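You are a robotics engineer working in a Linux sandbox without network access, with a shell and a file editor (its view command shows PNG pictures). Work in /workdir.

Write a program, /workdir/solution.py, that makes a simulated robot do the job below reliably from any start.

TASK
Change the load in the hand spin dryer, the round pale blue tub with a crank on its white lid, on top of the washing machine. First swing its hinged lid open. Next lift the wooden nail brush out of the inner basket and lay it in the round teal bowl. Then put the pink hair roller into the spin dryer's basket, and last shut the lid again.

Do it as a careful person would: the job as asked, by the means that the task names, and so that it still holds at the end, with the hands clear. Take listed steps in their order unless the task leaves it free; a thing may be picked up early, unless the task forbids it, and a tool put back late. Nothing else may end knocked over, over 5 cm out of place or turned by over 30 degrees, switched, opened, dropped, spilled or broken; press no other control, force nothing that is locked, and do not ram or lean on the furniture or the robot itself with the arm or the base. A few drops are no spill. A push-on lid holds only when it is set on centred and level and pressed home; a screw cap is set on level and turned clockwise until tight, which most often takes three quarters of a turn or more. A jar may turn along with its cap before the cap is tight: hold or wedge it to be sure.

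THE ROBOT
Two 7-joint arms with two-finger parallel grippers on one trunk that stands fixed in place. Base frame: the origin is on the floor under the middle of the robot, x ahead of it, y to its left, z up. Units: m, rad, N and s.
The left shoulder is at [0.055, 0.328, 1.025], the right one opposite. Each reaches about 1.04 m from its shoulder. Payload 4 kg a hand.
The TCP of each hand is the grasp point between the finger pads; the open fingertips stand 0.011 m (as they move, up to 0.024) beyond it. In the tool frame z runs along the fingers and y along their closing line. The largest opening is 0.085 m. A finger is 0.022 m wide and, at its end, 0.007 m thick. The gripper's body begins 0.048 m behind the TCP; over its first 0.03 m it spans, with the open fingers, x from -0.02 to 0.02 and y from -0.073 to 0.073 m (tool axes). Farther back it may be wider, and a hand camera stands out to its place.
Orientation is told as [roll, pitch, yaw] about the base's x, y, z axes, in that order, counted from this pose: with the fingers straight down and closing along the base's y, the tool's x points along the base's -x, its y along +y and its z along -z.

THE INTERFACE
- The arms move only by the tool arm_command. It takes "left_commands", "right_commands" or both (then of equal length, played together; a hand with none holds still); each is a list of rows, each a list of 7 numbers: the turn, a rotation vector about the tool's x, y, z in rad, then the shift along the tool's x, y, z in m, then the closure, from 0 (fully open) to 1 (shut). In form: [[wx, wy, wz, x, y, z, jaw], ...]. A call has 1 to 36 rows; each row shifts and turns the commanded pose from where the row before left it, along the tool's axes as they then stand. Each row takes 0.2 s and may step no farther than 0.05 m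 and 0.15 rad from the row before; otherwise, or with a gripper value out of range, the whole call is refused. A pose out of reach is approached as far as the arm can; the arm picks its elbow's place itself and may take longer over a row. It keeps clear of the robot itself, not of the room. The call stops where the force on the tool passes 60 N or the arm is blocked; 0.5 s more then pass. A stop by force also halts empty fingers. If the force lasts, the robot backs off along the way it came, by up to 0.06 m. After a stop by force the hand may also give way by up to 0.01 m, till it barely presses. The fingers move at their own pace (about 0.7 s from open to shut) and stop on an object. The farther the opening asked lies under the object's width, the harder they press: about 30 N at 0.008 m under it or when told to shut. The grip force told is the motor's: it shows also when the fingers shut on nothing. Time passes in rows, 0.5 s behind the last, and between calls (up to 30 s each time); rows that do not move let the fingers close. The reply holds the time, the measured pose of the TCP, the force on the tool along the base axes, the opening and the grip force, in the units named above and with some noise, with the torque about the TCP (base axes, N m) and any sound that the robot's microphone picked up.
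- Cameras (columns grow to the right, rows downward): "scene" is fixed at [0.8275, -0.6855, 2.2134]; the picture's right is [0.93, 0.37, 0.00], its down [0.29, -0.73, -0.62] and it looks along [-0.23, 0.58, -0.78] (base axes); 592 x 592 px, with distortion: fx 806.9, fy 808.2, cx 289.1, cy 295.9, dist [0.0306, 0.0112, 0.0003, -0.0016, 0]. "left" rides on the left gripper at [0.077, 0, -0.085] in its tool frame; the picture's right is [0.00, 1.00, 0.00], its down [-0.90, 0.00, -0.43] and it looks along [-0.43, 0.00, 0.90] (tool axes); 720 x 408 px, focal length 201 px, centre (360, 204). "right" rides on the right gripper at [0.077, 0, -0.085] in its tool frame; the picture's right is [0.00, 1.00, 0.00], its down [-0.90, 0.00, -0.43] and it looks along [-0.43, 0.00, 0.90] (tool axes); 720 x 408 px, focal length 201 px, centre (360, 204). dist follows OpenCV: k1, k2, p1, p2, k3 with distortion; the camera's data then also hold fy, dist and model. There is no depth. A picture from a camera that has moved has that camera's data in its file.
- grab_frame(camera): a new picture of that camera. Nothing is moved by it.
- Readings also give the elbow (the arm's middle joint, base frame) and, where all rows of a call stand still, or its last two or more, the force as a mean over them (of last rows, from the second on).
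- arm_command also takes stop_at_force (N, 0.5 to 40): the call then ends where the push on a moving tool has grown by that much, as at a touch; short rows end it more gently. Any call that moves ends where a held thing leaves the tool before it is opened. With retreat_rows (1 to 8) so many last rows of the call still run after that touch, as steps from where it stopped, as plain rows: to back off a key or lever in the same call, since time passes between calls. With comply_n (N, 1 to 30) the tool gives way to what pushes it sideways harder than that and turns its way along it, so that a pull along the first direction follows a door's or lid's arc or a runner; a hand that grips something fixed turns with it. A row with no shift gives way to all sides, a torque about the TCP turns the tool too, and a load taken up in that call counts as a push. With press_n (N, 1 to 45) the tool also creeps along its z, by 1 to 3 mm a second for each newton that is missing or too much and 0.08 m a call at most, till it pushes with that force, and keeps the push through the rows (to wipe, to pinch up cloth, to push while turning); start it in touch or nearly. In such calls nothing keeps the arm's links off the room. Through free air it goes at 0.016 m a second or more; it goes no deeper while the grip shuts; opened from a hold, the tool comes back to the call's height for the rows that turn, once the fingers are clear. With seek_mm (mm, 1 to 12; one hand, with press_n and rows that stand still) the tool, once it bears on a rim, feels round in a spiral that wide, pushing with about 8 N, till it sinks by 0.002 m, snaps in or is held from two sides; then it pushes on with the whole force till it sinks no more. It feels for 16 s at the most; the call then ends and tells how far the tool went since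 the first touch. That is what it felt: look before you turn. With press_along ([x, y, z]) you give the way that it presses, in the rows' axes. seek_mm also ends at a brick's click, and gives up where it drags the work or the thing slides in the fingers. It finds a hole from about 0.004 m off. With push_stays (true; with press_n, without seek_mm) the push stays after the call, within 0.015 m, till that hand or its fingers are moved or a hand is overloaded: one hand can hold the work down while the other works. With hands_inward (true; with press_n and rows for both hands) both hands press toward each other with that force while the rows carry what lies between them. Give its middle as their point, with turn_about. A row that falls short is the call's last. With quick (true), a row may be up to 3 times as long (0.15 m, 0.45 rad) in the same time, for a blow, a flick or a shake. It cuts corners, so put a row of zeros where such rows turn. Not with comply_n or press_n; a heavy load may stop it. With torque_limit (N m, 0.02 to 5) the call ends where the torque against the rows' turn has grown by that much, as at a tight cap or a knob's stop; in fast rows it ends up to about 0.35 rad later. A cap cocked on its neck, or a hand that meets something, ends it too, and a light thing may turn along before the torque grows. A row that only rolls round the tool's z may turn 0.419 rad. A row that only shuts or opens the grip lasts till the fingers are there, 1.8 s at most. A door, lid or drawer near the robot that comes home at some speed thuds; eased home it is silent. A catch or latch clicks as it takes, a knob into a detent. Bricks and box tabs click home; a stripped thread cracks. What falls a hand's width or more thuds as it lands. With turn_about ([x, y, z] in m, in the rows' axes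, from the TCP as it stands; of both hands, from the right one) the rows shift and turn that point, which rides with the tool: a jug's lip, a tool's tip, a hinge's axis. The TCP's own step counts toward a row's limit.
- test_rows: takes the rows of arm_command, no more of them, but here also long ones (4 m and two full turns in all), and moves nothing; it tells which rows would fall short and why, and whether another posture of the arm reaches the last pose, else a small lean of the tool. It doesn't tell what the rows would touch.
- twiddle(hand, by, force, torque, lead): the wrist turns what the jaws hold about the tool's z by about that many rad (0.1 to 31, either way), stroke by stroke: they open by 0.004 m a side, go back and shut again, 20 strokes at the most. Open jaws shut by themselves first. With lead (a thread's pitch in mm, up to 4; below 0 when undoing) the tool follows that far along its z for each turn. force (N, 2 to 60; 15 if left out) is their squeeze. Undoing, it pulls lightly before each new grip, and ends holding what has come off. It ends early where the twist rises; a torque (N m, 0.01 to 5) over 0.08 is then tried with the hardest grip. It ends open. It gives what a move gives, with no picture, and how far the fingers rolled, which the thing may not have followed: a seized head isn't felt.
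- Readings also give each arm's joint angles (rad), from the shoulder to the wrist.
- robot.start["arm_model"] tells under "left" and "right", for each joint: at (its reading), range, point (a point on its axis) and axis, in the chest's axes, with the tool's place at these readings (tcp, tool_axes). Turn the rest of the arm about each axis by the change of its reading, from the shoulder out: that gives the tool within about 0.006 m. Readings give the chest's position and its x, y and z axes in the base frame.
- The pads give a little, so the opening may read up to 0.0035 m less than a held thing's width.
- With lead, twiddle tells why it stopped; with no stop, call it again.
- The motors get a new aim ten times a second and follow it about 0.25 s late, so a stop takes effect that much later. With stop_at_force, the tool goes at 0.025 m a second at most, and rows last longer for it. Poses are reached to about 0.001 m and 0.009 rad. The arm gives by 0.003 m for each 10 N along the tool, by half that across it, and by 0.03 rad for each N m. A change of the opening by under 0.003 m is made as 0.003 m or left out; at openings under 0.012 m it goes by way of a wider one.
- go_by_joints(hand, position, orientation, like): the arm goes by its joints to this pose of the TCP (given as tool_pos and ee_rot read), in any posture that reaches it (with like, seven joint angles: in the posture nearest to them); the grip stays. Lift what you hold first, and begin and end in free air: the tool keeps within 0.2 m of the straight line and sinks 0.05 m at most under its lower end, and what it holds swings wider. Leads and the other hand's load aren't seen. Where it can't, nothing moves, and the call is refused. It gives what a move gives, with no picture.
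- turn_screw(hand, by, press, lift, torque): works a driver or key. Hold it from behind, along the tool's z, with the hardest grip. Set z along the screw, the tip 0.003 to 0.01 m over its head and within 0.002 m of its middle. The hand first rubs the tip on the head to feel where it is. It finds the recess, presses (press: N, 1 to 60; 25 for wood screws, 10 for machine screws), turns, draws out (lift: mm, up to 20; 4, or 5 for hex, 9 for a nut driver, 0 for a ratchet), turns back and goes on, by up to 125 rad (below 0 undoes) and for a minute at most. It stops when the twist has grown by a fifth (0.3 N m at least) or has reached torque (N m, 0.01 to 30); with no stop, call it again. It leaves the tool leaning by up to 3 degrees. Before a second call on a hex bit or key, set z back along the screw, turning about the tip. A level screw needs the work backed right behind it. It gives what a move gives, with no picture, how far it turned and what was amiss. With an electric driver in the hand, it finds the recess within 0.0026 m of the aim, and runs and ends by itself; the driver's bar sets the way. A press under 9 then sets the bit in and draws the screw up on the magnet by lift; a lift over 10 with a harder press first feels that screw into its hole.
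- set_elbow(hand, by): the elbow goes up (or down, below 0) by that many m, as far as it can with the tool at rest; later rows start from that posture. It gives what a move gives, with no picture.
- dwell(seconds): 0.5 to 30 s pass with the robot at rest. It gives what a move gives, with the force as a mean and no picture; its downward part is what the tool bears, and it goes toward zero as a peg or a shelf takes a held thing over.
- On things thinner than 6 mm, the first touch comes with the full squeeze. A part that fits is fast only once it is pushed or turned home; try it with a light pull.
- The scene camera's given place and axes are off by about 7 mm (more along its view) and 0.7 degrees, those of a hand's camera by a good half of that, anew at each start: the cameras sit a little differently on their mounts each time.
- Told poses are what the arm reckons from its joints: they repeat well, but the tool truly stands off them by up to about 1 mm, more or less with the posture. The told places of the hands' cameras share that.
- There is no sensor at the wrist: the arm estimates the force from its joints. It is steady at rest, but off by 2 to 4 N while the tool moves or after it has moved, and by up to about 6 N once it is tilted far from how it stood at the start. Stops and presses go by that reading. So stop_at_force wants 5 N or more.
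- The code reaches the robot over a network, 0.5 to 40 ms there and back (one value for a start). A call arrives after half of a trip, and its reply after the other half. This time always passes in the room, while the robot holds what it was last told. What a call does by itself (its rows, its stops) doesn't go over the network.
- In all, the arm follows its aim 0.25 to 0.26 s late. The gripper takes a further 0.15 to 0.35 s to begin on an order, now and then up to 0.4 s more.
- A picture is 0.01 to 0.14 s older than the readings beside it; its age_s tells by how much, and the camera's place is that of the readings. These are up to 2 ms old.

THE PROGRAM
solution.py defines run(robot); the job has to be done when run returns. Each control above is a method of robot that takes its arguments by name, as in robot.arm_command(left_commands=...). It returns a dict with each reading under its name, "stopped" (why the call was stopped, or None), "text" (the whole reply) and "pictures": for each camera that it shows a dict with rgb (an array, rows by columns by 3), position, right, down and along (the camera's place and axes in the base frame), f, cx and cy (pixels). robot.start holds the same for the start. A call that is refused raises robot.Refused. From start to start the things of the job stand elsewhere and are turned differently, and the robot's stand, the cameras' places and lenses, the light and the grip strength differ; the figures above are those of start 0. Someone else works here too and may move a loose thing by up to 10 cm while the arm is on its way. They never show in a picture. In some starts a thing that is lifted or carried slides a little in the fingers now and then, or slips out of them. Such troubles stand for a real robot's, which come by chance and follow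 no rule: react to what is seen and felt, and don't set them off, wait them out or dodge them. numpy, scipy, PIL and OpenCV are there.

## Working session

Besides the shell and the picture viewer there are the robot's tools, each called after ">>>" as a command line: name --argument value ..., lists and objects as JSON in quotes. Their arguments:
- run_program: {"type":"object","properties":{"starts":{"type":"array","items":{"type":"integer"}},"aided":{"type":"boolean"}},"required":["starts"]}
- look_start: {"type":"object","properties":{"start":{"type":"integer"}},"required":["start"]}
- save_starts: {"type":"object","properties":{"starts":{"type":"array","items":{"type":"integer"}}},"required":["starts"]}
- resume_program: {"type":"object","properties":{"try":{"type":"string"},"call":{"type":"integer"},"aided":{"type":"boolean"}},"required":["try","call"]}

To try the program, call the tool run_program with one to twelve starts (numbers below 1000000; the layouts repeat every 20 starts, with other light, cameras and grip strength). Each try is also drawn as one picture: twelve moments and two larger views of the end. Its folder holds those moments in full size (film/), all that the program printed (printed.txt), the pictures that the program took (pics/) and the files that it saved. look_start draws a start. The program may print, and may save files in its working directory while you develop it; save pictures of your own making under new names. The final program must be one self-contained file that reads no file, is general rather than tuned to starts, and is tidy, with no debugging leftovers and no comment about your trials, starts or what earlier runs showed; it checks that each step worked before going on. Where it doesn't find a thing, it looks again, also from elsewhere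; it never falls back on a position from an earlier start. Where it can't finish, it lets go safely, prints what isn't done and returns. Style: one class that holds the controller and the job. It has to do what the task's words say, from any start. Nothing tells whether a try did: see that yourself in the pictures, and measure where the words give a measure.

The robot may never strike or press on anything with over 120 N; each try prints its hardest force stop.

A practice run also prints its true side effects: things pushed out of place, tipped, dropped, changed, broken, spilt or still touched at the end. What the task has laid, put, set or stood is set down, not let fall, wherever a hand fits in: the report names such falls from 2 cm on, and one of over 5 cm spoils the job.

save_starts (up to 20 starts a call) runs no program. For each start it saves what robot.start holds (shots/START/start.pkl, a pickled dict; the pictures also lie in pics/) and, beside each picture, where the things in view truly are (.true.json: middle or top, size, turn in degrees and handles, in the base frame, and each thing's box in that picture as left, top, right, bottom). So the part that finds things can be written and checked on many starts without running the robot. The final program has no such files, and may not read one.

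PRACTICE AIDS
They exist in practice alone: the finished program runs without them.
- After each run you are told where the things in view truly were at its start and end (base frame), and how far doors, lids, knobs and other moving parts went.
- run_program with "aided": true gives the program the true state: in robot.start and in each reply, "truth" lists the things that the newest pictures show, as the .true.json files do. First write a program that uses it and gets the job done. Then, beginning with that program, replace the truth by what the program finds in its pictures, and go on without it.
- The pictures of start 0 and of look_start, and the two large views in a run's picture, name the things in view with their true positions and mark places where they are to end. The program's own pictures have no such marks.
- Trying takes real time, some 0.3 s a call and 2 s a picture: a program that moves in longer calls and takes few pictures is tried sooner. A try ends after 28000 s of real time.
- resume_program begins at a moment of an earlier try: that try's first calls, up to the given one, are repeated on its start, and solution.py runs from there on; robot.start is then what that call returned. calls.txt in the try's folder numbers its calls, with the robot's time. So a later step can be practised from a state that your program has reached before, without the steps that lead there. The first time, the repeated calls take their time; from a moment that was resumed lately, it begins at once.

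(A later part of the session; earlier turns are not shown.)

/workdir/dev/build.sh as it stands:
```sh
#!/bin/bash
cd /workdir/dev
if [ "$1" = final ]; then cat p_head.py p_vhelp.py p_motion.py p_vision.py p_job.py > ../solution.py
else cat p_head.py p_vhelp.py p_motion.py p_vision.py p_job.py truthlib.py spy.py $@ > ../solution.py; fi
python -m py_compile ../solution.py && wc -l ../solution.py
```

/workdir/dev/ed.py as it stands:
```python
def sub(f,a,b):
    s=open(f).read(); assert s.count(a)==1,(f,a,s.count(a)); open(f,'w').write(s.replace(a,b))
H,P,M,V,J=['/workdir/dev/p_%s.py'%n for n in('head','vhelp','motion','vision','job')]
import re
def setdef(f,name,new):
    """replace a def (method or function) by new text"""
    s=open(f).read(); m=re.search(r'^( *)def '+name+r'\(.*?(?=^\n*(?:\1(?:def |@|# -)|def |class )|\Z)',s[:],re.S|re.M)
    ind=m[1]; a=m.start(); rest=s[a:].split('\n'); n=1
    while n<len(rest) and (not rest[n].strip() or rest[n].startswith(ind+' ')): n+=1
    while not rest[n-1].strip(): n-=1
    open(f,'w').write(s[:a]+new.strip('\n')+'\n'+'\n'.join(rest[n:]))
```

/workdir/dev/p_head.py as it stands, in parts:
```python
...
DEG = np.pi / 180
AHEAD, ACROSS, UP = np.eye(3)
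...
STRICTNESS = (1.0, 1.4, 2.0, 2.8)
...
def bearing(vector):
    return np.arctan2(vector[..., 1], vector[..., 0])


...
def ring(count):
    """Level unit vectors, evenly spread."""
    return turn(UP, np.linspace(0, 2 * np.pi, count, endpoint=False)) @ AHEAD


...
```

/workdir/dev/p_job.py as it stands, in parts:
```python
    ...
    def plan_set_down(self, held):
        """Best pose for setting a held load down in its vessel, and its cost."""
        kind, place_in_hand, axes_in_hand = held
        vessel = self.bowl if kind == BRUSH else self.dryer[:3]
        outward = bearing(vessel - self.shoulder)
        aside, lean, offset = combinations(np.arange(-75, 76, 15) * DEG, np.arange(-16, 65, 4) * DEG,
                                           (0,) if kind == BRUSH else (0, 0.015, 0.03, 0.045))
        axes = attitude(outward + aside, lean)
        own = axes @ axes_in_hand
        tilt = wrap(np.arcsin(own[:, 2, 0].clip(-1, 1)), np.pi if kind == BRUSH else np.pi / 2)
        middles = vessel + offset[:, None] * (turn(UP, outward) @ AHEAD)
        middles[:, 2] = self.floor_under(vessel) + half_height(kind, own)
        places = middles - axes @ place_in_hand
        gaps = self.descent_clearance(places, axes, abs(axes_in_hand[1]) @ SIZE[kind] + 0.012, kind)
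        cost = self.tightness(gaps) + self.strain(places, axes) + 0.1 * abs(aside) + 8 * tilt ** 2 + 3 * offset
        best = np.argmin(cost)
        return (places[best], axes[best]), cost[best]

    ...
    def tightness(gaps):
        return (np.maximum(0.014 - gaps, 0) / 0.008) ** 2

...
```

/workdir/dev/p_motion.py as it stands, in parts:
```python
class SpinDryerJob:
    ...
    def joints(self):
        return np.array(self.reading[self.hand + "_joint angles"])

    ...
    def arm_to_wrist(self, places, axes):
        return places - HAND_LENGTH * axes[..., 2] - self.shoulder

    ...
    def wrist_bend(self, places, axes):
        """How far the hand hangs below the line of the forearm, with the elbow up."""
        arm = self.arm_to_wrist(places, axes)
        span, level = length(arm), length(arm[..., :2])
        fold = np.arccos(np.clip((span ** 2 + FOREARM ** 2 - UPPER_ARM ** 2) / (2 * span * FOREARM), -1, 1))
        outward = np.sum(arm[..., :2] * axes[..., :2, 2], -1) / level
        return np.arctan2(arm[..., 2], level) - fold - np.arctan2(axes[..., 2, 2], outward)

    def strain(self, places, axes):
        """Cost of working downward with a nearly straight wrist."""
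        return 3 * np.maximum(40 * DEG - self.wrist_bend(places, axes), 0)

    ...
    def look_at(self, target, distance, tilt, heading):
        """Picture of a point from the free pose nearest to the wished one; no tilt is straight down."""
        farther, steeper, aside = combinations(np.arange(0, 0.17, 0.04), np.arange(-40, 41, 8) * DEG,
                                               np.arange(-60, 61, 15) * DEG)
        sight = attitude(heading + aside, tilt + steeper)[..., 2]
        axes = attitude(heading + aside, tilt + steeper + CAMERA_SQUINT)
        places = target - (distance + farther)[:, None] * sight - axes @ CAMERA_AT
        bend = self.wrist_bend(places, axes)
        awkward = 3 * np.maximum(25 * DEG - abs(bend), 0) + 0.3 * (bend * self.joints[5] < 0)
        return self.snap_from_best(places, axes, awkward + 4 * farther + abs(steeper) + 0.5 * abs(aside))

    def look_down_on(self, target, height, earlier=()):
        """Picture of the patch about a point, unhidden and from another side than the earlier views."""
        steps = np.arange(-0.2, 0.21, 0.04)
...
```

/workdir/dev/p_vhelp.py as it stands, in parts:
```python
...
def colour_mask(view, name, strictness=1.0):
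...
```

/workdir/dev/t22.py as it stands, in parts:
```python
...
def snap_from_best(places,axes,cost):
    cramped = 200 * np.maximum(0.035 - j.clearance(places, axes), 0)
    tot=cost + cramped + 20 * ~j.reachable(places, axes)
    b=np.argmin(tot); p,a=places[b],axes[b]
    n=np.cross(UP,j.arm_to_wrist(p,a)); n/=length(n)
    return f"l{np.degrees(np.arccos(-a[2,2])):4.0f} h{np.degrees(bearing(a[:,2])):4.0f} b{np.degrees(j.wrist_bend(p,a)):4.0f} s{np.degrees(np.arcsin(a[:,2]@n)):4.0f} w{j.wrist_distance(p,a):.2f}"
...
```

```bash
cd /workdir; python - <<'E'
exec(open('dev/ed.py').read())
sub(M,'''        bend = self.wrist_bend(places, axes)
        awkward = 3 * np.maximum(25 * DEG - abs(bend), 0) + 0.3 * (bend * self.joints[5] < 0)
        return self.snap_from_best(places, axes, awkward + 4 * farther + abs(steeper) + 0.5 * abs(aside))
''','''        bend = self.wrist_bend(places, axes)
        askew = abs(heading + aside - bearing(self.arm_to_wrist(places, axes)))
        cost = 4 * farther + abs(steeper) + 0.5 * abs(aside) + 0.2 * (bend * self.joints[5] < 0)
        cost += 3 * np.maximum(25 * DEG - abs(bend), 0) + 2 * np.maximum(askew - 50 * DEG, 0)
        return self.snap_from_best(places, axes, cost)
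''')
sub(J,'''        cost = self.tightness(gaps) + self.strain(places, axes) + 0.1 * abs(aside) + 8 * tilt ** 2 + 3 * offset
''','''        wish = 0.1 * abs(aside) + 8 * tilt ** 2 + 3 * offset
        cost = wish + self.strain(places, axes) + self.tightness(gaps)
''')
E
dev/build.sh; python dev/t22.py; cat dev/p_vhelp.py
```

```text
1336 ../solution.py
0.72 0.0 l  76 h -13 b -44 s  41 w0.31 | l  96 h   2 b -49 s  50 w0.48 | l  53 h   2 b  32 s  36 w0.55 | l  96 h -13 b -69 s  33 w0.32 | l  53 h   2 b  32 s  36 w0.55
0.72 0.15 l  44 h   2 b  30 s  24 w0.45 | l  96 h   2 b -56 s  33 w0.39 | l  68 h -13 b -25 s   4 w0.34 | l  96 h   2 b -72 s  47 w0.30 | l  68 h -13 b -25 s   4 w0.34
0.72 0.29 l  44 h   2 b  24 s   8 w0.41 | l  96 h   2 b -58 s  11 w0.34 | l  68 h   2 b -25 s  12 w0.32 | l  88 h -13 b -46 s -33 w0.29 | l  68 h   2 b -25 s  12 w0.32
0.72 0.36 l  44 h   2 b  24 s  -2 w0.41 | l  96 h   2 b -58 s  -2 w0.34 | l  68 h   2 b -26 s  -2 w0.32 | l  88 h -13 b -44 s -48 w0.32 | l  68 h   2 b -26 s  -2 w0.32
0.74 0.0 l  76 h -13 b -44 s  38 w0.32 | l  96 h   2 b -48 s  48 w0.49 | l  53 h   2 b  32 s  35 w0.57 | l  96 h -13 b -67 s  30 w0.33 | l  53 h   2 b  32 s  35 w0.57
0.74 0.15 l  68 h   2 b -22 s  42 w0.32 | l  96 h   2 b -54 s  32 w0.41 | l  76 h   2 b -40 s  37 w0.34 | l  96 h   2 b -71 s  44 w0.31 | l  76 h   2 b -40 s  37 w0.34
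0.74 0.29 l  44 h   2 b  24 s   8 w0.42 | l  96 h   2 b -57 s  10 w0.36 | l  68 h   2 b -24 s  11 w0.34 | l  88 h   2 b -46 s  15 w0.29 | l  68 h   2 b -24 s  11 w0.34
0.74 0.36 l  44 h   2 b  24 s  -1 w0.42 | l  96 h   2 b -57 s  -2 w0.36 | l  68 h   2 b -25 s  -2 w0.34 | l  96 h -13 b -72 s -46 w0.29 | l  68 h   2 b -25 s  -2 w0.34
0.78 0.0 l  76 h -13 b -43 s  33 w0.35 | l  96 h   2 b -44 s  44 w0.52 | l  53 h   2 b  33 s  33 w0.59 | l  96 h -13 b -64 s  25 w0.36 | l  53 h   2 b  33 s  33 w0.59
0.78 0.15 l  76 h   2 b -44 s  42 w0.31 | l  96 h   2 b -51 s  29 w0.44 | l  76 h   2 b -38 s  34 w0.37 | l  96 h   2 b -67 s  39 w0.34 | l  76 h   2 b -38 s  34 w0.37
0.78 0.29 l  68 h   2 b -31 s  13 w0.29 | l  96 h   2 b -54 s   9 w0.40 | l  68 h   2 b -23 s  10 w0.37 | l  96 h -13 b -70 s -29 w0.30 | l  68 h   2 b -23 s  10 w0.37
0.78 0.36 l  68 h   2 b -32 s  -2 w0.29 | l  96 h   2 b -54 s  -2 w0.40 | l  68 h   2 b -23 s  -2 w0.37 | l  96 h -13 b -69 s -42 w0.32 | l  68 h   2 b -23 s  -2 w0.37
0.82 0.0 l  76 h -13 b -41 s  28 w0.38 | l  96 h   2 b -41 s  42 w0.55 | l  53 h   2 b  35 s  31 w0.62 | l  96 h   2 b -56 s  51 w0.46 | l  53 h   2 b  35 s  31 w0.62
0.82 0.15 l  76 h   2 b -43 s  37 w0.34 | l  96 h   2 b -48 s  27 w0.47 | l  76 h   2 b -36 s  30 w0.41 | l  96 h   2 b -64 s  35 w0.37 | l  76 h   2 b -36 s  30 w0.41
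0.82 0.29 l  76 h -13 b -50 s -23 w0.29 | l  96 h   2 b -51 s   9 w0.43 | l  76 h   2 b -42 s  10 w0.36 | l  96 h   2 b -68 s  12 w0.32 | l  76 h   2 b -42 s  10 w0.36
0.82 0.36 l  76 h -13 b -46 s -36 w0.31 | l  96 h   2 b -51 s  -1 w0.43 | l  76 h   2 b -42 s  -1 w0.36 | l  96 h   2 b -68 s  -2 w0.31 | l  76 h   2 b -42 s  -1 w0.36
0.9 0.0 l  76 h   2 b -24 s  45 w0.49 | l  96 h   2 b -32 s  37 w0.61 | l  53 h   2 b  42 s  27 w0.68 | l  96 h   2 b -49 s  44 w0.52 | l  53 h   2 b  42 s  27 w0.68
0.9 0.15 l  76 h   2 b -38 s  31 w0.40 | l  96 h   2 b -40 s  23 w0.54 | l  76 h   2 b -30 s  26 w0.48 | l  96 h   2 b -57 s  29 w0.43 | l  76 h   2 b -30 s  26 w0.48
0.9 0.29 l  76 h   2 b -45 s  10 w0.36 | l  96 h   2 b -43 s   7 w0.51 | l  76 h   2 b -35 s   9 w0.44 | l  96 h   2 b -61 s  10 w0.39 | l  76 h   2 b -35 s   9 w0.44
0.9 0.36 l  76 h   2 b -45 s  -1 w0.35 | l  96 h   2 b -44 s  -1 w0.51 | l  76 h   2 b -35 s  -1 w0.44 | l  96 h   2 b -61 s  -1 w0.39 | l  76 h   2 b -35 s  -1 w0.44
def project(view, points):
    """Pixels at which points show; far outside the picture for those behind the camera."""
    local = (points - view["eye"]) @ view["axes"].T
    x, y = np.moveaxis(np.clip(local[..., :2] / np.maximum(local[..., 2:], 1e-4), -9, 9), -1, 0)
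    k1, k2, p1, p2, k3 = view["dist"]
    r2 = x * x + y * y
    gain = 1 + np.polyval([k3, k2, k1, 0], np.minimum(r2, 1))
    flat = np.stack([x * gain + 2 * p1 * x * y + p2 * (r2 + 2 * x * x),
                     y * gain + 2 * p2 * x * y + p1 * (r2 + 2 * y * y)], -1)
    return flat * view["lens"].diagonal()[:2] + view["lens"][:2, 2]


def on_level(view, pixel, height):
    """Where the line of sight through a pixel meets a level plane."""
    x, y = cv2.undistortPoints(np.float64([[pixel]]), view["lens"], view["dist"]).ravel()
    ray = np.array([x, y, 1]) @ view["axes"]
    return view["eye"] + ray * (height - view["eye"][2]) / min(ray[2], -1e-3)


def sample(image, pixels):
    """Values of an image at a table of pixels; zero outside."""
    return cv2.remap(np.asarray(image, np.float32), np.float32(pixels), None, cv2.INTER_LINEAR)


def colour_mask(view, name, strictness=1.0):
    (low, high), (weak, strong), dark = COLOURS[name]
    hue, saturation, value = np.moveaxis(view["hsv"], -1, 0)
    weak *= strictness
    mask = ((hue - low) % 360 < high - low) & (saturation > weak) & (saturation <= strong) & (value > dark)
    low, high = BURNT_HUES.get(name, (0, 0))
    return mask | (view["burnt"] & (low < hue) & (hue < high) & (saturation > weak / 2))


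def colour_patches(view, kind):
    """Pixels of the patches of a load's colour at each strictness, large and solid ones first."""
    patches = []
    for strictness in STRICTNESS:
        mask = cv2.morphologyEx(np.uint8(colour_mask(view, kind, strictness)), cv2.MORPH_OPEN, np.ones((3, 3)))
        labels = cv2.connectedComponents(cv2.dilate(mask, np.ones((3, 3))))[1] * mask
        for label in np.flatnonzero(np.bincount(labels.ravel())[1:] > 25) + 1:
            rows, columns = np.nonzero(labels == label)
            _, saturation, value = view["hsv"][rows, columns].T
            vivid = (saturation * value > 0.4 * np.median(saturation * value)) | view["burnt"][rows, columns]
            if np.percentile(saturation, 80) > COLOURS[kind][1][0] + 0.02:
                patches.append(np.int32(np.column_stack([columns, rows])[vivid]))

    def merit(patch):
        hull = cv2.convexHull(patch)
        return len(patch) * (len(patch) / (cv2.contourArea(hull) + cv2.arcLength(hull, True) / 2)) ** 5

    return sorted(patches, key=merit, reverse=True)


def worktop_grid(height, pitch):
    return combinations(np.arange(*SEARCH_X, pitch), np.arange(*SEARCH_Y, pitch), [height]).T


def colour_contrast(view, mask, inside, outside):
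    """For each row: how much more of the inside points than of the outside ones lie in a mask."""
    mask = cv2.GaussianBlur(np.float32(mask), (0, 0), FINE)
    inner, outer = project(view, inside), project(view, outside)
    shown = sample(view["clear"], inner) * sample(view["clear"], outer)
    return np.mean(shown * (sample(mask, inner) - sample(mask, outer)), 1)


def tub_likeness(view, feet):
    """How well a pale blue band, as wide and tall as the tub's wall, shows over each foot point."""
    angles, heights = np.linspace(-1, 1, 9), np.linspace(0.02, 0.14, 5)
    pairs = [(a, 0.115, 0.140, a, 0.090, 0.184) for a in angles]
    pairs += [(a, 0.112, 0.020, a, 0.135, 0.000) for a in angles]
    pairs += [(1.0 * side, 0.114, h, 1.45 * side, 0.135, h) for h in heights for side in (-1, 1)]
    facing = turn(UP, bearing(view["eye"] - feet)).transpose(0, 2, 1)
    inside, outside = [feet[:, None] + np.column_stack([r * np.cos(a), r * np.sin(a), h]) @ facing
                       for a, r, h in np.reshape(np.transpose(pairs), (2, 3, -1))]
    return colour_contrast(view, colour_mask(view, "tub"), inside, outside)


def bowl_likeness(view, feet, band):
    """How well teal ends at the rim of a bowl on each foot point, give or take a band."""
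    middles = feet[:, None] + BOWL_HEIGHT * UP
    return colour_contrast(view, colour_mask(view, "bowl"), middles + (BOWL_RADIUS - band) * ring(36),
                           middles + (BOWL_RADIUS + band) * ring(36))


def load_likeness(view, kind, axes, middles):
    """How well a load's colour ends at its outline, for each place of its middle."""
    corners = lit_corners(kind, axes)
    hull = corners[cv2.convexHull(np.float32(project(view, middles.mean(0) + corners)),
                                  returnPoints=False).ravel()]
    hull = np.vstack([hull, hull[:1]])
    way = np.concatenate([[0], np.cumsum(length(np.diff(hull, axis=0)))])
    outline = np.column_stack([np.interp(np.linspace(0, way[-1], 40), way, part) for part in hull.T])
    outward = np.cross(np.gradient(outline, axis=0), middles.mean(0) + outline - view["eye"])
    outward /= length(outward)[:, None]
    points = middles[:, None] + outline
    masks = [colour_mask(view, kind, strictness) for strictness in STRICTNESS]
    return np.mean([[colour_contrast(view, mask, points - band * outward, points + band * outward)
                     for mask in masks] for band in (0.002, 0.005)], 0).max(0)


def dryer_edges(states, eye):
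    """Points, directions and weights of the dryer's edges as an eye sees them, for each state."""
    on_lid = []
    for face, rim, tab in ((UP, LID_TOP, TAB_TOP), (-UP, 0, TAB_BOTTOM)):
        on_lid += [(HINGE_BACK * AHEAD + LID_RADIUS * side + rim * UP, side, face) for side in ring(48)[3:-2]]
        on_lid += [((TAB_END, y, tab), AHEAD, face) for y in np.linspace(-0.4, 0.4, 7) * TAB_WIDTH]
        on_lid += [((x, y * TAB_WIDTH / 2, tab), y * ACROSS, face) for y in (-1, 1)
                   for x in np.linspace(TAB_ROOT + 0.002, TAB_END - 0.003, 5)]
    circles = (FOOT_RADIUS, 0, -UP), (TUB_RADIUS, TUB_HEIGHT, UP), (BASKET_RADIUS, BASKET_HEIGHT, UP)
    on_tub = [(radius * side + height * UP, side, face) for radius, height, face in circles for side in ring(36)]
    hinge, lid = lid_frame(states)
    parts = []
    for edges, origin, axes in ((on_lid, hinge, lid), (on_tub, states[:, :3], turn(UP, states[:, 3]))):
        parts.append(np.array(edges).transpose(1, 0, 2)[:, None] @ axes.transpose(0, 2, 1))
        parts[-1][0] += origin[:, None]
    points, sides, faces = np.concatenate(parts, 2)
    # An edge with one face toward the eye is an outline; with both, only a faint crease.
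    in_sight = sum(np.sum((eye - points) * normals, -1) > 0 for normals in (sides, faces))
    weights = np.choose(in_sight, [0, 1, 0.25])
    weights[states[:, 4] < 25 * DEG, -2 * 36:] = 0
    return points, np.cross(sides, faces), weights


def dryer_likeness(views, states, blur):
    """Mean sharpness of the pictures across the dryer's edges, for each state."""
    total = 0
    for view in views:
        image = view["blurred"][blur]
        points, directions, weights = dryer_edges(states, view["eye"])
        pixels = project(view, points)
        along = project(view, points + 0.001 * directions) - pixels
        along *= blur / (length(along)[..., None] + 1e-9)
        across, lengthwise = [length(sample(image, pixels + step) - sample(image, pixels - step))
                              for step in (along[..., ::-1] * [1, -1], along)]
        edge = np.maximum(across - lengthwise, 0)
        edge = np.where(sample(view["clear"], pixels) > 0.99, edge / (edge + 0.06), 0.25)
        total = total + np.average(edge, 1, weights)
    return total / len(views)


def project_off_mount(view, points, errors):
    """Pixels of points for each error (shift, turn about the TCP) in how a hand camera sits."""
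    place, axes = view["tool"]
    local = ((points - place) @ axes - errors[:, None, :3]) @ turn(errors[:, 3:], 1.0)
    return project(view, place + local @ axes.T)


def pad_likeness(views, errors, blur):
    """For each mounting error: how well the dark pads of the open fingers fill their outlines."""
    half, tip = FULL_OPENING / 2, tip_depth(FULL_OPENING) - 0.0015
    corners = np.array([(HALF_FINGER, half + 0.002, -0.02), (HALF_FINGER, half + 0.002, tip),
                        (HALF_FINGER, half + 0.0005, tip), (-HALF_FINGER, half + 0.0005, tip),
                        (-HALF_FINGER, half + 0.0005, -0.02)])
    outline = np.vstack([np.linspace(a, b, int(length(a - b) / 0.002) + 3)[1:-1]
                         for a, b in zip(corners, corners[1:])])
    steps = []
    for view, side in itertools.product(views, (-1, 1)):
        place, axes = view["tool"]
        pixels = project_off_mount(view, place + outline * [1, side, 1] @ axes.T, errors)
        along = np.gradient(pixels, axis=1)
        outward = side * blur * along[..., ::-1] * [-1, 1] / length(along)[..., None]
        outer, inner = [sample(view["blurred"][blur], pixels + step).mean(-1) + 0.05
                        for step in (outward, -outward)]
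        steps.append(np.tanh(3 * np.log(outer / inner)))
    return np.mean(steps, (0, 2))


def view_agreement(views, points, errors):
    """For each mounting error: how alike the fine detail at some points is from view to view."""
    details = [sample((view["blurred"][FINE] - view["blurred"][COARSE])[..., 1],
                      project_off_mount(view, points, errors)) for view in views]
    details = np.tanh(40 * np.array(details))
    return length(np.mean(details / length(details)[..., None], 0))


def maximise(score, start, spread, rounds=10):
    """Cross-entropy search for the best-scoring state about a start; gives state and score."""
    random = np.random.default_rng(0)
    best, spread = np.array(start, float), np.array(spread, float)
    for _ in range(rounds):
        trials = np.vstack([best, best + spread * random.standard_normal((120, len(best)))])
        scores = score(trials)
        order = np.argsort(-scores)
        best, spread = trials[order[0]], 0.4 * spread + 0.6 * trials[order[:12]].std(0)
    return best, scores.max()


def drift(likeness, state, pitch):
    """The level shift of a state that a picture speaks for; zero unless it fits clearly better."""
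    steps = pitch * np.arange(-int(0.11 / pitch), int(0.11 / pitch) + 1)
    shifts = combinations(steps, steps, *[[0]] * (len(state) - 2)).T
    scores = likeness(state + shifts) - np.minimum(8 * length(shifts), 0.06)
    return shifts[np.argmax(scores)] * (scores.max() > 0.2)


def fit_dryer(views, guess):
    """State of the dryer near a guess that best fits the pictures, and how well it does."""
    def likeness(blur):
        return lambda states: dryer_likeness(views, states, blur)

    state, _ = maximise(likeness(COARSE), guess, [0.008, 0.008, 0.005, 0, 0], 5)
    for yaws, angles in ((np.arange(-30, 31, 2) * DEG, np.arange(0, 101, 3) * DEG - state[4]),
                         (np.arange(-4, 5) * DEG, np.arange(-8, 9) * DEG)):
        trials = state + combinations([0], [0], [0], yaws, angles).T
        state = trials[np.argmax(likeness(COARSE)(trials) + likeness(FINE)(trials))]
    return maximise(likeness(FINE), state, [0.002, 0.002, 0.003, 0.015, 0.015], 14)


def fit_bowl(view, guess):
    """Foot point of the bowl near a guess that best fits a picture, and how well it does."""
    return maximise(lambda feet: np.mean([bowl_likeness(view, feet, band) for band in (0.002, 0.008)], 0),
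                    guess, [0.015, 0.015, 0], 7)


def fit_load(kind, sightings, guess, floor):
    """Pose of a load whose outline matches its patch in every view, and the misfit in pixels."""
    directions = ring(16)[:, :2]
    ends = [(view, patch[np.argmax(patch @ directions.T, 0)]) for view, patch in sightings]
    seen = np.concatenate([np.sum(pixels * directions, 1) for _, pixels in ends])
    # Where a patch ends at glare, a finger or the picture's edge, the load may go on unseen.
    trust = np.concatenate([sample(view["clear"] * ~view["burnt"], [pixels + 3 * directions])[0]
                            for view, pixels in ends]).clip(0.2, 1)
    rests = [np.eye(3), turn(AHEAD if kind == BRUSH else -ACROSS, np.pi / 2)]

    def axes_of(state, rest):
        return turn(np.array([*state[4:], 0]), 1.0) @ turn(UP, state[3]) @ rest

    def misfit(state, rest):
        axes = axes_of(state, rest)
        points = state[:3] + lit_corners(kind, axes)
        beyond = np.concatenate([(project(view, points) @ directions.T).max(0) for view, _ in ends]) - seen
        beyond -= (1 - trust) * np.maximum(beyond - 1, 0)
        sunk = max(floor + half_height(kind, axes) - 0.004 - state[2], 0)
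        return np.concatenate([beyond, 10 * state[4:], [3000 * sunk]])

    fits = [(least_squares(misfit, [*guess, yaw, 0, 0], args=(rest,), loss="soft_l1", max_nfev=25,
                           x_scale=[0.01] * 3 + [0.3] * 3), rest)
            for rest in rests for yaw in np.arange(3) * np.pi / 3]
    fit, rest = min(fits, key=lambda pair: pair[0].cost)
    return (fit.x[:3], axes_of(fit.x, rest)), np.mean(abs(fit.fun))
```

```bash
cd /workdir; python - <<'E'
exec(open('dev/ed.py').read())
sub(P,'''    patches = []
    for strictness in STRICTNESS:
        mask = cv2.morphologyEx(np.uint8(colour_mask(view, kind, strictness)), cv2.MORPH_OPEN, np.ones((3, 3)))
        labels = cv2.connectedComponents(cv2.dilate(mask, np.ones((3, 3))))[1] * mask
''','''    patches, speck = [], np.ones((3, 3))
    for strictness in STRICTNESS:
        mask = cv2.morphologyEx(np.uint8(colour_mask(view, kind, strictness)), cv2.MORPH_OPEN, speck)
        labels = cv2.connectedComponents(cv2.dilate(mask, speck))[1] * mask
''')
sub(P,'''    on_tub = [(radius * side + height * UP, side, face) for radius, height, face in circles for side in ring(36)]
''','''    on_tub = [(radius * side + height * UP, side, face)
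              for radius, height, face in circles for side in ring(36)]
''')
E
dev/build.sh; awk 'length>110{print FILENAME": "FNR": "$0}' dev/p_*.py
```

```text
1337 ../solution.py
```

>>> run_program --starts '[87,100,102,107,84,86,89,101]' --aided true

```text
start 87: the program ran to its end; ended at 262 s after 130 calls; force stops 0; side effects: none; picture: runs/022_start87/film.png
truly, at the start (base frame, m): hand spin dryer lid middle [0.737, 0.292, 1.023], turned to -0.0 degrees (shut 0.0, open 100.0); mixing bowl middle [0.56, 0.002, 0.875], turned 3.0 degrees; hair roller middle [0.555, -0.105, 0.877], turned 75.0 degrees; spin dryer crank middle [0.703, 0.29, 1.048], turned to 0.0 degrees (shut 0.0, open 360.0); face cloth middle [0.676, -0.397, 0.851], its own corners [[0.626, -0.511, 0.848], [0.63, -0.51, 0.855], [0.621, -0.29, 0.854], [0.616, -0.291, 0.848]], 53% lying open; tumble dryer water tank middle [0.572, -0.354, 0.764], slid to 0.0 (shut 0.0, open 0.2); washing machine soap drawer middle [0.567, 0.274, 0.765], slid to 0.0 (shut 0.0, open 0.2); hand spin dryer middle [0.738, 0.292, 0.93], turned -87.0 degrees; tumble dryer program dial middle [0.499, -0.541, 0.772], turned to -0.0 degrees (shut 0.0, open 315.0); washing machine program dial middle [0.486, 0.089, 0.772], turned to -0.0 degrees (shut 0.0, open 315.0)
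truly, at the end (base frame, m): hand spin dryer lid middle [0.734, 0.292, 1.023], turned to -0.0 degrees (shut 0.0, open 100.0); nail brush middle [0.559, 0.005, 0.865], turned -34.0 degrees; mixing bowl middle [0.56, 0.002, 0.875], turned 3.0 degrees; spin dryer crank middle [0.7, 0.29, 1.048], turned to 0.0 degrees (shut 0.0, open 360.0); hand spin dryer middle [0.734, 0.292, 0.93], turned -88.0 degrees; face cloth middle [0.676, -0.397, 0.851], its own corners [[0.626, -0.511, 0.848], [0.63, -0.51, 0.855], [0.621, -0.29, 0.854], [0.616, -0.291, 0.848]], 53% lying open; tumble dryer water tank middle [0.572, -0.354, 0.764], slid to 0.0 (shut 0.0, open 0.2); tumble dryer program dial middle [0.499, -0.541, 0.772], turned to -0.0 degrees (shut 0.0, open 315.0); laundry capsule middle [0.67, 0.048, 0.859], turned -87.0 degrees
truly, parts that move: hand spin dryer lid turns from 0 (shut) to 100 (open) degrees: -0 at the start, -0 to 95.3 on the way, -0 at the end; spin dryer crank turns from 0 (shut) to 360 (open) degrees: 0 at the start, 0 to 0 on the way, 0 at the end; tumble dryer water tank slides from 0 (shut) to 200 (open) mm: 0 at the start, 0 to 0 on the way, 0 at the end; washing machine soap drawer slides from 0 (shut) to 200 (open) mm: 0 at the start, 0 to 0 on the way, 0 at the end; tumble dryer program dial turns from 0 (shut) to 315 (open) degrees: -0 at the start, -0 to -0 on the way, -0 at the end; washing machine program dial turns from 0 (shut) to 315 (open) degrees: -0 at the start, -0 to -0 on the way, -0 at the end; spin dryer basket turns from 0 (shut) to 360 (open) degrees: -0 at the start, -0 to -0 on the way, -0 at the end; spin dryer basket turns from 0 (shut) to 360 (open) degrees: -0 at the start, -0 to 0.2 on the way, 0.1 at the end

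start 100: the program ran to its end; ended at 347 s after 169 calls; force stops 0; side effects: none; picture: runs/022_start100/film.png
truly, at the start (base frame, m): hand spin dryer lid middle [0.742, 0.341, 1.021], turned to -0.0 degrees (shut 0.0, open 100.0); mixing bowl middle [0.564, 0.051, 0.874], turned 3.0 degrees; hair roller middle [0.563, 0.305, 0.875], turned 104.0 degrees; spin dryer crank middle [0.708, 0.339, 1.046], turned to 0.0 degrees (shut 0.0, open 360.0); face cloth middle [0.68, -0.362, 0.849], its own corners [[0.631, -0.476, 0.847], [0.635, -0.475, 0.853], [0.626, -0.256, 0.852], [0.621, -0.256, 0.846]], 53% lying open; washing machine soap drawer middle [0.573, 0.309, 0.763], slid to 0.0 (shut 0.0, open 0.2); tumble dryer program dial middle [0.504, -0.507, 0.77], turned to -0.0 degrees (shut 0.0, open 315.0); tumble dryer water tank middle [0.577, -0.319, 0.762], slid to 0.0 (shut 0.0, open 0.2); washing machine program dial middle [0.491, 0.123, 0.77], turned to -0.0 degrees (shut 0.0, open 315.0); hand spin dryer middle [0.743, 0.341, 0.928], turned -87.0 degrees
truly, at the end (base frame, m): hand spin dryer lid middle [0.736, 0.338, 1.021], turned to -0.0 degrees (shut 0.0, open 100.0); nail brush middle [0.563, 0.051, 0.863], turned -31.0 degrees; mixing bowl middle [0.564, 0.051, 0.874], turned 3.0 degrees; spin dryer crank middle [0.702, 0.336, 1.046], turned to 0.0 degrees (shut 0.0, open 360.0); face cloth middle [0.68, -0.362, 0.849], its own corners [[0.631, -0.476, 0.847], [0.635, -0.475, 0.853], [0.626, -0.256, 0.852], [0.621, -0.256, 0.846]], 53% lying open; tumble dryer program dial middle [0.504, -0.507, 0.77], turned to -0.0 degrees (shut 0.0, open 315.0); tumble dryer water tank middle [0.577, -0.319, 0.762],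 slid to 0.0 (shut 0.0, open 0.2); hand spin dryer middle [0.737, 0.338, 0.928], turned -86.0 degrees; laundry capsule middle [0.674, 0.097, 0.857], turned -87.0 degrees
truly, parts that move: hand spin dryer lid turns from 0 (shut) to 100 (open) degrees: -0 at the start, -0 to 94.8 on the way, -0 at the end; spin dryer crank turns from 0 (shut) to 360 (open) degrees: 0 at the start, 0 to 0 on the way, 0 at the end; washing machine soap drawer slides from 0 (shut) to 200 (open) mm: 0 at the start, 0 to 0 on the way, 0 at the end; tumble dryer program dial turns from 0 (shut) to 315 (open) degrees: -0 at the start, -0 to -0 on the way, -0 at the end; tumble dryer water tank slides from 0 (shut) to 200 (open) mm: 0 at the start, 0 to 0 on the way, 0 at the end; washing machine program dial turns from 0 (shut) to 315 (open) degrees: -0 at the start, -0 to -0 on the way, -0 at the end; spin dryer basket turns from 0 (shut) to 360 (open) degrees: -0 at the start, -0.4 to -0 on the way, -0.3 at the end; spin dryer basket turns from 0 (shut) to 360 (open) degrees: -0 at the start, -0.1 to -0 on the way, -0.1 at the end
Trying again: the nail brush has moved.
Trying again: the hair roller slipped out of the fingers.

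start 102: the program ran to its end; ended at 300 s after 139 calls; force stops 0; side effects: none; picture: runs/022_start102/film.png
truly, at the start (base frame, m): hand spin dryer lid middle [0.787, -0.006, 1.031], turned to -0.0 degrees (shut 0.0, open 100.0); mixing bowl middle [0.564, -0.262, 0.883], turned -7.0 degrees; hair roller middle [0.557, 0.012, 0.885], turned -3.0 degrees; washing machine start button middle [0.502, -0.267, 0.763], slid to -0.0 (shut 0.0, open 0.002); laundry capsule middle [0.673, -0.295, 0.867], turned -97.0 degrees; tumble dryer water tank middle [0.535, -0.459, 0.771], slid to 0.0 (shut 0.0, open 0.2); face cloth middle [0.629, -0.518, 0.858], its own corners [[0.561, -0.623, 0.856], [0.566, -0.623, 0.863], [0.593, -0.404, 0.862], [0.589, -0.404, 0.856]], 53% lying open; laundry capsule middle [0.68, -0.235, 0.867], turned -97.0 degrees; laundry capsule tub middle [0.699, -0.268, 0.878], turned -97.0 degrees; laundry capsule middle [0.719, -0.3, 0.867], turned -97.0 degrees; laundry capsule middle [0.726, -0.241, 0.867], turned -97.0 degrees
truly, at the end (base frame, m): hand spin dryer lid middle [0.785, -0.007, 1.031], turned to -0.0 degrees (shut 0.0, open 100.0); nail brush middle [0.565, -0.258, 0.872], turned -67.0 degrees; mixing bowl middle [0.564, -0.262, 0.883], turned -7.0 degrees; hair roller middle [0.816, 0.005, 0.927], turned 23.0 degrees; spin dryer crank middle [0.751, -0.003, 1.055], turned to 0.0 degrees (shut 0.0, open 360.0); laundry capsule middle [0.68, -0.235, 0.867], turned -97.0 degrees; laundry capsule middle [0.673, -0.295, 0.867], turned -97.0 degrees; laundry capsule tub middle [0.699, -0.268, 0.878], turned -97.0 degrees; laundry capsule middle [0.726, -0.241, 0.867], turned -97.0 degrees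; laundry capsule middle [0.719, -0.3, 0.867], turned -97.0 degrees
truly, parts that move: hand spin dryer lid turns from 0 (shut) to 100 (open) degrees: -0 at the start, -0 to 94 on the way, -0 at the end; washing machine start button slides from 0 (shut) to 2 (open) mm: -0 at the start, -0 to -0 on the way, -0 at the end; tumble dryer water tank slides from 0 (shut) to 200 (open) mm: 0 at the start, 0 to 0 on the way, 0 at the end; spin dryer crank turns from 0 (shut) to 360 (open) degrees: 0 at the start, 0 to 0 on the way, 0 at the end; washing machine program dial turns from 0 (shut) to 315 (open) degrees: -0 at the start, -0 to -0 on the way, -0 at the end; washing machine soap drawer slides from 0 (shut) to 200 (open) mm: 0 at the start, 0 to 0 on the way, 0 at the end; spin dryer basket turns from 0 (shut) to 360 (open) degrees: -0 at the start, -0 to -0 on the way, -0 at the end; spin dryer basket turns from 0 (shut) to 360 (open) degrees: -0 at the start, -0.2 to 0.1 on the way, -0.2 at the end

start 107: the program ran to its end; ended at 332 s after 161 calls; force stops 0; side effects: none; picture: runs/022_start107/film.png
truly, at the start (base frame, m): hand spin dryer lid middle [0.737, 0.292, 1.027], turned to -0.0 degrees (shut 0.0, open 100.0); mixing bowl middle [0.56, 0.002, 0.879], turned 3.0 degrees; hair roller middle [0.555, -0.105, 0.881], turned 75.0 degrees; spin dryer crank middle [0.703, 0.29, 1.051], turned to 0.0 degrees (shut 0.0, open 360.0); tumble dryer water tank middle [0.572, -0.354, 0.767], slid to 0.0 (shut 0.0, open 0.2); face cloth middle [0.676, -0.397, 0.854], its own corners [[0.626, -0.511, 0.852], [0.63, -0.51, 0.859], [0.621, -0.29, 0.858], [0.616, -0.291, 0.852]], 53% lying open; washing machine soap drawer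 middle [0.567, 0.274, 0.768], slid to 0.0 (shut 0.0, open 0.2); tumble dryer program dial middle [0.499, -0.541, 0.775], turned to -0.0 degrees (shut 0.0, open 315.0); hand spin dryer middle [0.738, 0.292, 0.934], turned -87.0 degrees; washing machine program dial middle [0.486, 0.089, 0.775], turned to -0.0 degrees (shut 0.0, open 315.0)
truly, at the end (base frame, m): hand spin dryer lid middle [0.736, 0.294, 1.027], turned to -0.0 degrees (shut 0.0, open 100.0); nail brush middle [0.56, 0.0, 0.868], turned -33.0 degrees; mixing bowl middle [0.56, 0.002, 0.879], turned 3.0 degrees; spin dryer crank middle [0.701, 0.293, 1.051], turned to 0.0 degrees (shut 0.0, open 360.0); tumble dryer water tank middle [0.572, -0.354, 0.767], slid to 0.0 (shut 0.0, open 0.2); face cloth middle [0.676, -0.397, 0.854], its own corners [[0.626, -0.511, 0.852], [0.63, -0.51, 0.859], [0.621, -0.29, 0.858], [0.616, -0.291, 0.852]], 53% lying open; hand spin dryer middle [0.736, 0.294, 0.934], turned -89.0 degrees; tumble dryer program dial middle [0.499, -0.541, 0.775], turned to -0.0 degrees (shut 0.0, open 315.0); laundry capsule middle [0.67, 0.048, 0.863], turned -87.0 degrees
truly, parts that move: hand spin dryer lid turns from 0 (shut) to 100 (open) degrees: -0 at the start, -0 to 94.7 on the way, -0 at the end; spin dryer crank turns from 0 (shut) to 360 (open) degrees: 0 at the start, 0 to 0 on the way, 0 at the end; tumble dryer water tank slides from 0 (shut) to 200 (open) mm: 0 at the start, 0 to 0 on the way, 0 at the end; washing machine soap drawer slides from 0 (shut) to 200 (open) mm: 0 at the start, 0 to 0 on the way, 0 at the end; tumble dryer program dial turns from 0 (shut) to 315 (open) degrees: -0 at the start, -0 to -0 on the way, -0 at the end; washing machine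 program dial turns from 0 (shut) to 315 (open) degrees: -0 at the start, -0 to -0 on the way, -0 at the end; spin dryer basket turns from 0 (shut) to 360 (open) degrees: -0 at the start, -0.3 to 2.1 on the way, 2.1 at the end; spin dryer basket turns from 0 (shut) to 360 (open) degrees: -0 at the start, -0.3 to 1.7 on the way, 1.7 at the end

start 84: the program ran to its end; ended at 265 s after 134 calls; force stops 0; side effects: none; picture: runs/022_start84/film.png
truly, at the start (base frame, m): hand spin dryer lid middle [0.8, 0.247, 1.031], turned to -0.0 degrees (shut 0.0, open 100.0); mixing bowl middle [0.588, -0.047, 0.883], turned 75.0 degrees; hair roller middle [0.634, 0.168, 0.885], turned -83.0 degrees; tumble dryer program dial middle [0.519, -0.487, 0.78], turned to -0.0 degrees (shut 0.0, open 315.0); spin dryer crank middle [0.766, 0.245, 1.056], turned to 0.0 degrees (shut 0.0, open 360.0); washing machine soap drawer middle [0.579, 0.329, 0.773], slid to 0.0 (shut 0.0, open 0.2); washing machine program dial middle [0.499, 0.143, 0.78], turned to -0.0 degrees (shut 0.0, open 315.0); tumble dryer water tank middle [0.59, -0.299, 0.772], slid to 0.0 (shut 0.0, open 0.2); face cloth middle [0.694, -0.341, 0.859], its own corners [[0.645, -0.455, 0.856], [0.649, -0.454, 0.863], [0.638, -0.235, 0.862], [0.633, -0.236, 0.856]], 53% lying open
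truly, at the end (base frame, m): hand spin dryer lid middle [0.795, 0.245, 1.031], turned to -0.0 degrees (shut 0.0, open 100.0); nail brush middle [0.587, -0.047, 0.873], turned -34.0 degrees; mixing bowl middle [0.587, -0.047, 0.883], turned 75.0 degrees; spin dryer crank middle [0.76, 0.244, 1.056], turned to 0.0 degrees (shut 0.0, open 360.0); tumble dryer program dial middle [0.519, -0.487, 0.78], turned to -0.0 degrees (shut 0.0, open 315.0); tumble dryer water tank middle [0.59, -0.299, 0.772], slid to 0.0 (shut 0.0, open 0.2); face cloth middle [0.694, -0.341, 0.859], its own corners [[0.645, -0.455, 0.856], [0.649, -0.454, 0.863], [0.638, -0.235, 0.862], [0.633, -0.236, 0.856]], 53% lying open; hand spin dryer middle [0.795, 0.245, 0.938], turned -87.0 degrees
truly, parts that move: hand spin dryer lid turns from 0 (shut) to 100 (open) degrees: -0 at the start, -0 to 94.2 on the way, -0 at the end; tumble dryer program dial turns from 0 (shut) to 315 (open) degrees: -0 at the start, -0 to -0 on the way, -0 at the end; spin dryer crank turns from 0 (shut) to 360 (open) degrees: 0 at the start, 0 to 0 on the way, 0 at the end; washing machine soap drawer slides from 0 (shut) to 200 (open) mm: 0 at the start, 0 to 0 on the way, 0 at the end; washing machine program dial turns from 0 (shut) to 315 (open) degrees: -0 at the start, -0 to -0 on the way, -0 at the end; tumble dryer water tank slides from 0 (shut) to 200 (open) mm: 0 at the start, 0 to 0 on the way, 0 at the end; spin dryer basket turns from 0 (shut) to 360 (open) degrees: -0 at the start, -0.4 to 0.1 on the way, -0 at the end; spin dryer basket turns from 0 (shut) to 360 (open) degrees: -0 at the start, -0.4 to 0.1 on the way, -0.4 at the end

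start 86: the program ran to its end; ended at 258 s after 134 calls; force stops 0; side effects: none; picture: runs/022_start86/film.png
truly, at the start (base frame, m): hand spin dryer lid middle [0.791, 0.167, 1.026], turned to -0.0 degrees (shut 0.0, open 100.0); mixing bowl middle [0.619, -0.127, 0.878], turned 4.0 degrees; hair roller middle [0.578, 0.138, 0.88], turned 154.0 degrees; spin dryer crank middle [0.756, 0.164, 1.051], turned to 0.0 degrees (shut 0.0, open 360.0); washing machine soap drawer middle [0.609, 0.31, 0.768], slid to 0.0 (shut 0.0, open 0.2); tumble dryer program dial middle [0.558, -0.506, 0.775], turned to -0.0 degrees (shut 0.0, open 315.0); washing machine program dial middle [0.531, 0.123, 0.775], turned to -0.0 degrees (shut 0.0, open 315.0); tumble dryer water tank middle [0.627, -0.317, 0.767], slid to 0.0 (shut 0.0, open 0.2)
truly, at the end (base frame, m): hand spin dryer lid middle [0.788, 0.167, 1.026], turned to -0.0 degrees (shut 0.0, open 100.0); nail brush middle [0.619, -0.125, 0.868], turned -39.0 degrees; mixing bowl middle [0.62, -0.127, 0.878], turned 4.0 degrees; spin dryer crank middle [0.753, 0.164, 1.051], turned to -0.0 degrees (shut 0.0, open 360.0); tumble dryer program dial middle [0.558, -0.506, 0.775], turned to -0.0 degrees (shut 0.0, open 315.0); tumble dryer water tank middle [0.627, -0.317, 0.767], slid to 0.0 (shut 0.0, open 0.2)
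truly, parts that move: hand spin dryer lid turns from 0 (shut) to 100 (open) degrees: -0 at the start, -0 to 94.1 on the way, -0 at the end; spin dryer crank turns from 0 (shut) to 360 (open) degrees: 0 at the start, 0 to 0 on the way, -0 at the end; washing machine soap drawer slides from 0 (shut) to 200 (open) mm: 0 at the start, 0 to 0 on the way, 0 at the end; tumble dryer program dial turns from 0 (shut) to 315 (open) degrees: -0 at the start, -0 to -0 on the way, -0 at the end; washing machine program dial turns from 0 (shut) to 315 (open) degrees: -0 at the start, -0 to -0 on the way, -0 at the end; tumble dryer water tank slides from 0 (shut) to 200 (open) mm: 0 at the start, 0 to 0 on the way, 0 at the end; spin dryer basket turns from 0 (shut) to 360 (open) degrees: -0 at the start, -0 to -0 on the way, -0 at the end; spin dryer basket turns from 0 (shut) to 360 (open) degrees: -0 at the start, -0 to 0.4 on the way, 0.4 at the end

start 89: the program ran to its end; ended at 260 s after 134 calls; force stops 0; side effects: none; picture: runs/022_start89/film.png
truly, at the start (base frame, m): hand spin dryer lid middle [0.805, 0.175, 1.019], turned to -0.0 degrees (shut 0.0, open 100.0); mixing bowl middle [0.596, -0.093, 0.871], turned -3.0 degrees; hair roller middle [0.595, 0.178, 0.873], turned -16.0 degrees; tumble dryer program dial middle [0.483, -0.496, 0.767], turned to -0.0 degrees (shut 0.0, open 315.0); face cloth middle [0.674, -0.372, 0.846], its own corners [[0.612, -0.48, 0.844], [0.616, -0.479, 0.85], [0.631, -0.26, 0.849], [0.627, -0.26, 0.844]], 53% lying open; tumble dryer water tank middle [0.576, -0.318, 0.759], slid to 0.0 (shut 0.0, open 0.2); spin dryer crank middle [0.77, 0.177, 1.043], turned to 0.0 degrees (shut 0.0, open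 360.0); washing machine program dial middle [0.54, 0.132, 0.767], turned to -0.0 degrees (shut 0.0, open 315.0)
truly, at the end (base frame, m): hand spin dryer lid middle [0.802, 0.176, 1.019], turned to -0.0 degrees (shut 0.0, open 100.0); nail brush middle [0.594, -0.094, 0.86], turned -38.0 degrees; mixing bowl middle [0.596, -0.093, 0.871], turned -3.0 degrees; spin dryer crank middle [0.767, 0.179, 1.043], turned to -0.0 degrees (shut 0.0, open 360.0); tumble dryer program dial middle [0.483, -0.496, 0.767], turned to -0.0 degrees (shut 0.0, open 315.0); face cloth middle [0.674, -0.372, 0.846], its own corners [[0.612, -0.48, 0.844], [0.616, -0.479, 0.85], [0.631, -0.26, 0.849], [0.627, -0.26, 0.844]], 53% lying open; tumble dryer water tank middle [0.576, -0.318, 0.759], slid to 0.0 (shut 0.0, open 0.2)
truly, parts that move: hand spin dryer lid turns from 0 (shut) to 100 (open) degrees: -0 at the start, -0 to 94 on the way, -0 at the end; tumble dryer program dial turns from 0 (shut) to 315 (open) degrees: -0 at the start, -0 to -0 on the way, -0 at the end; tumble dryer water tank slides from 0 (shut) to 200 (open) mm: 0 at the start, 0 to 0 on the way, 0 at the end; spin dryer crank turns from 0 (shut) to 360 (open) degrees: 0 at the start, 0 to 0 on the way, -0 at the end; washing machine program dial turns from 0 (shut) to 315 (open) degrees: -0 at the start, -0 to -0 on the way, -0 at the end; washing machine soap drawer slides from 0 (shut) to 200 (open) mm: 0 at the start, 0 to 0 on the way, 0 at the end; spin dryer basket turns from 0 (shut) to 360 (open) degrees: -0 at the start, -0.7 to -0 on the way, -0.3 at the end; spin dryer basket turns from 0 (shut) to 360 (open) degrees: -0 at the start, -0.7 to -0 on the way, -0.7 at the end

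start 101: the program ran to its end; ended at 276 s after 135 calls; force stops 0; side effects: none; picture: runs/022_start101/film.png
truly, at the start (base frame, m): hand spin dryer lid middle [0.761, 0.207, 1.024], turned to -0.0 degrees (shut 0.0, open 100.0); mixing bowl middle [0.556, -0.064, 0.876], turned -3.0 degrees; hair roller middle [0.53, 0.286, 0.877], turned 63.0 degrees; spin dryer crank middle [0.726, 0.209, 1.048], turned to 0.0 degrees (shut 0.0, open 360.0); face cloth middle [0.634, -0.418, 0.851], its own corners [[0.574, -0.526, 0.849], [0.578, -0.526, 0.855], [0.59, -0.306, 0.854], [0.586, -0.307, 0.848]], 53% lying open; tumble dryer water tank middle [0.536, -0.365, 0.764], slid to 0.0 (shut 0.0, open 0.2); tumble dryer program dial middle [0.445, -0.544, 0.772], turned to -0.0 degrees (shut 0.0, open 315.0); washing machine soap drawer middle [0.593, 0.26, 0.765], slid to 0.0 (shut 0.0, open 0.2)
truly, at the end (base frame, m): hand spin dryer lid middle [0.755, 0.206, 1.024], turned to -0.0 degrees (shut 0.0, open 100.0); nail brush middle [0.553, -0.062, 0.865], turned -39.0 degrees; mixing bowl middle [0.556, -0.064, 0.876], turned -3.0 degrees; spin dryer crank middle [0.721, 0.208, 1.048], turned to -0.0 degrees (shut 0.0, open 360.0); face cloth middle [0.634, -0.418, 0.851], its own corners [[0.574, -0.526, 0.849], [0.578, -0.526, 0.855], [0.59, -0.306, 0.854], [0.586, -0.307, 0.848]], 53% lying open; tumble dryer water tank middle [0.536, -0.365, 0.764], slid to 0.0 (shut 0.0, open 0.2); tumble dryer program dial middle [0.445, -0.544, 0.772], turned to -0.0 degrees (shut 0.0, open 315.0); hand spin dryer middle [0.756, 0.206, 0.931], turned -93.0 degrees
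truly, parts that move: hand spin dryer lid turns from 0 (shut) to 100 (open) degrees: -0 at the start, -0 to 94.1 on the way, -0 at the end; spin dryer crank turns from 0 (shut) to 360 (open) degrees: 0 at the start, 0 to 0 on the way, -0 at the end; tumble dryer water tank slides from 0 (shut) to 200 (open) mm: 0 at the start, 0 to 0 on the way, 0 at the end; tumble dryer program dial turns from 0 (shut) to 315 (open) degrees: -0 at the start, -0 to -0 on the way, -0 at the end; washing machine soap drawer slides from 0 (shut) to 200 (open) mm: 0 at the start, 0 to 0 on the way, 0 at the end; washing machine program dial turns from 0 (shut) to 315 (open) degrees: -0 at the start, -0 to -0 on the way, -0 at the end; spin dryer basket turns from 0 (shut) to 360 (open) degrees: -0 at the start, -1.1 to -0 on the way, -0.9 at the end; spin dryer basket turns from 0 (shut) to 360 (open) degrees: -0 at the start, -1.1 to 0.6 on the way, -1.1 at the end
```

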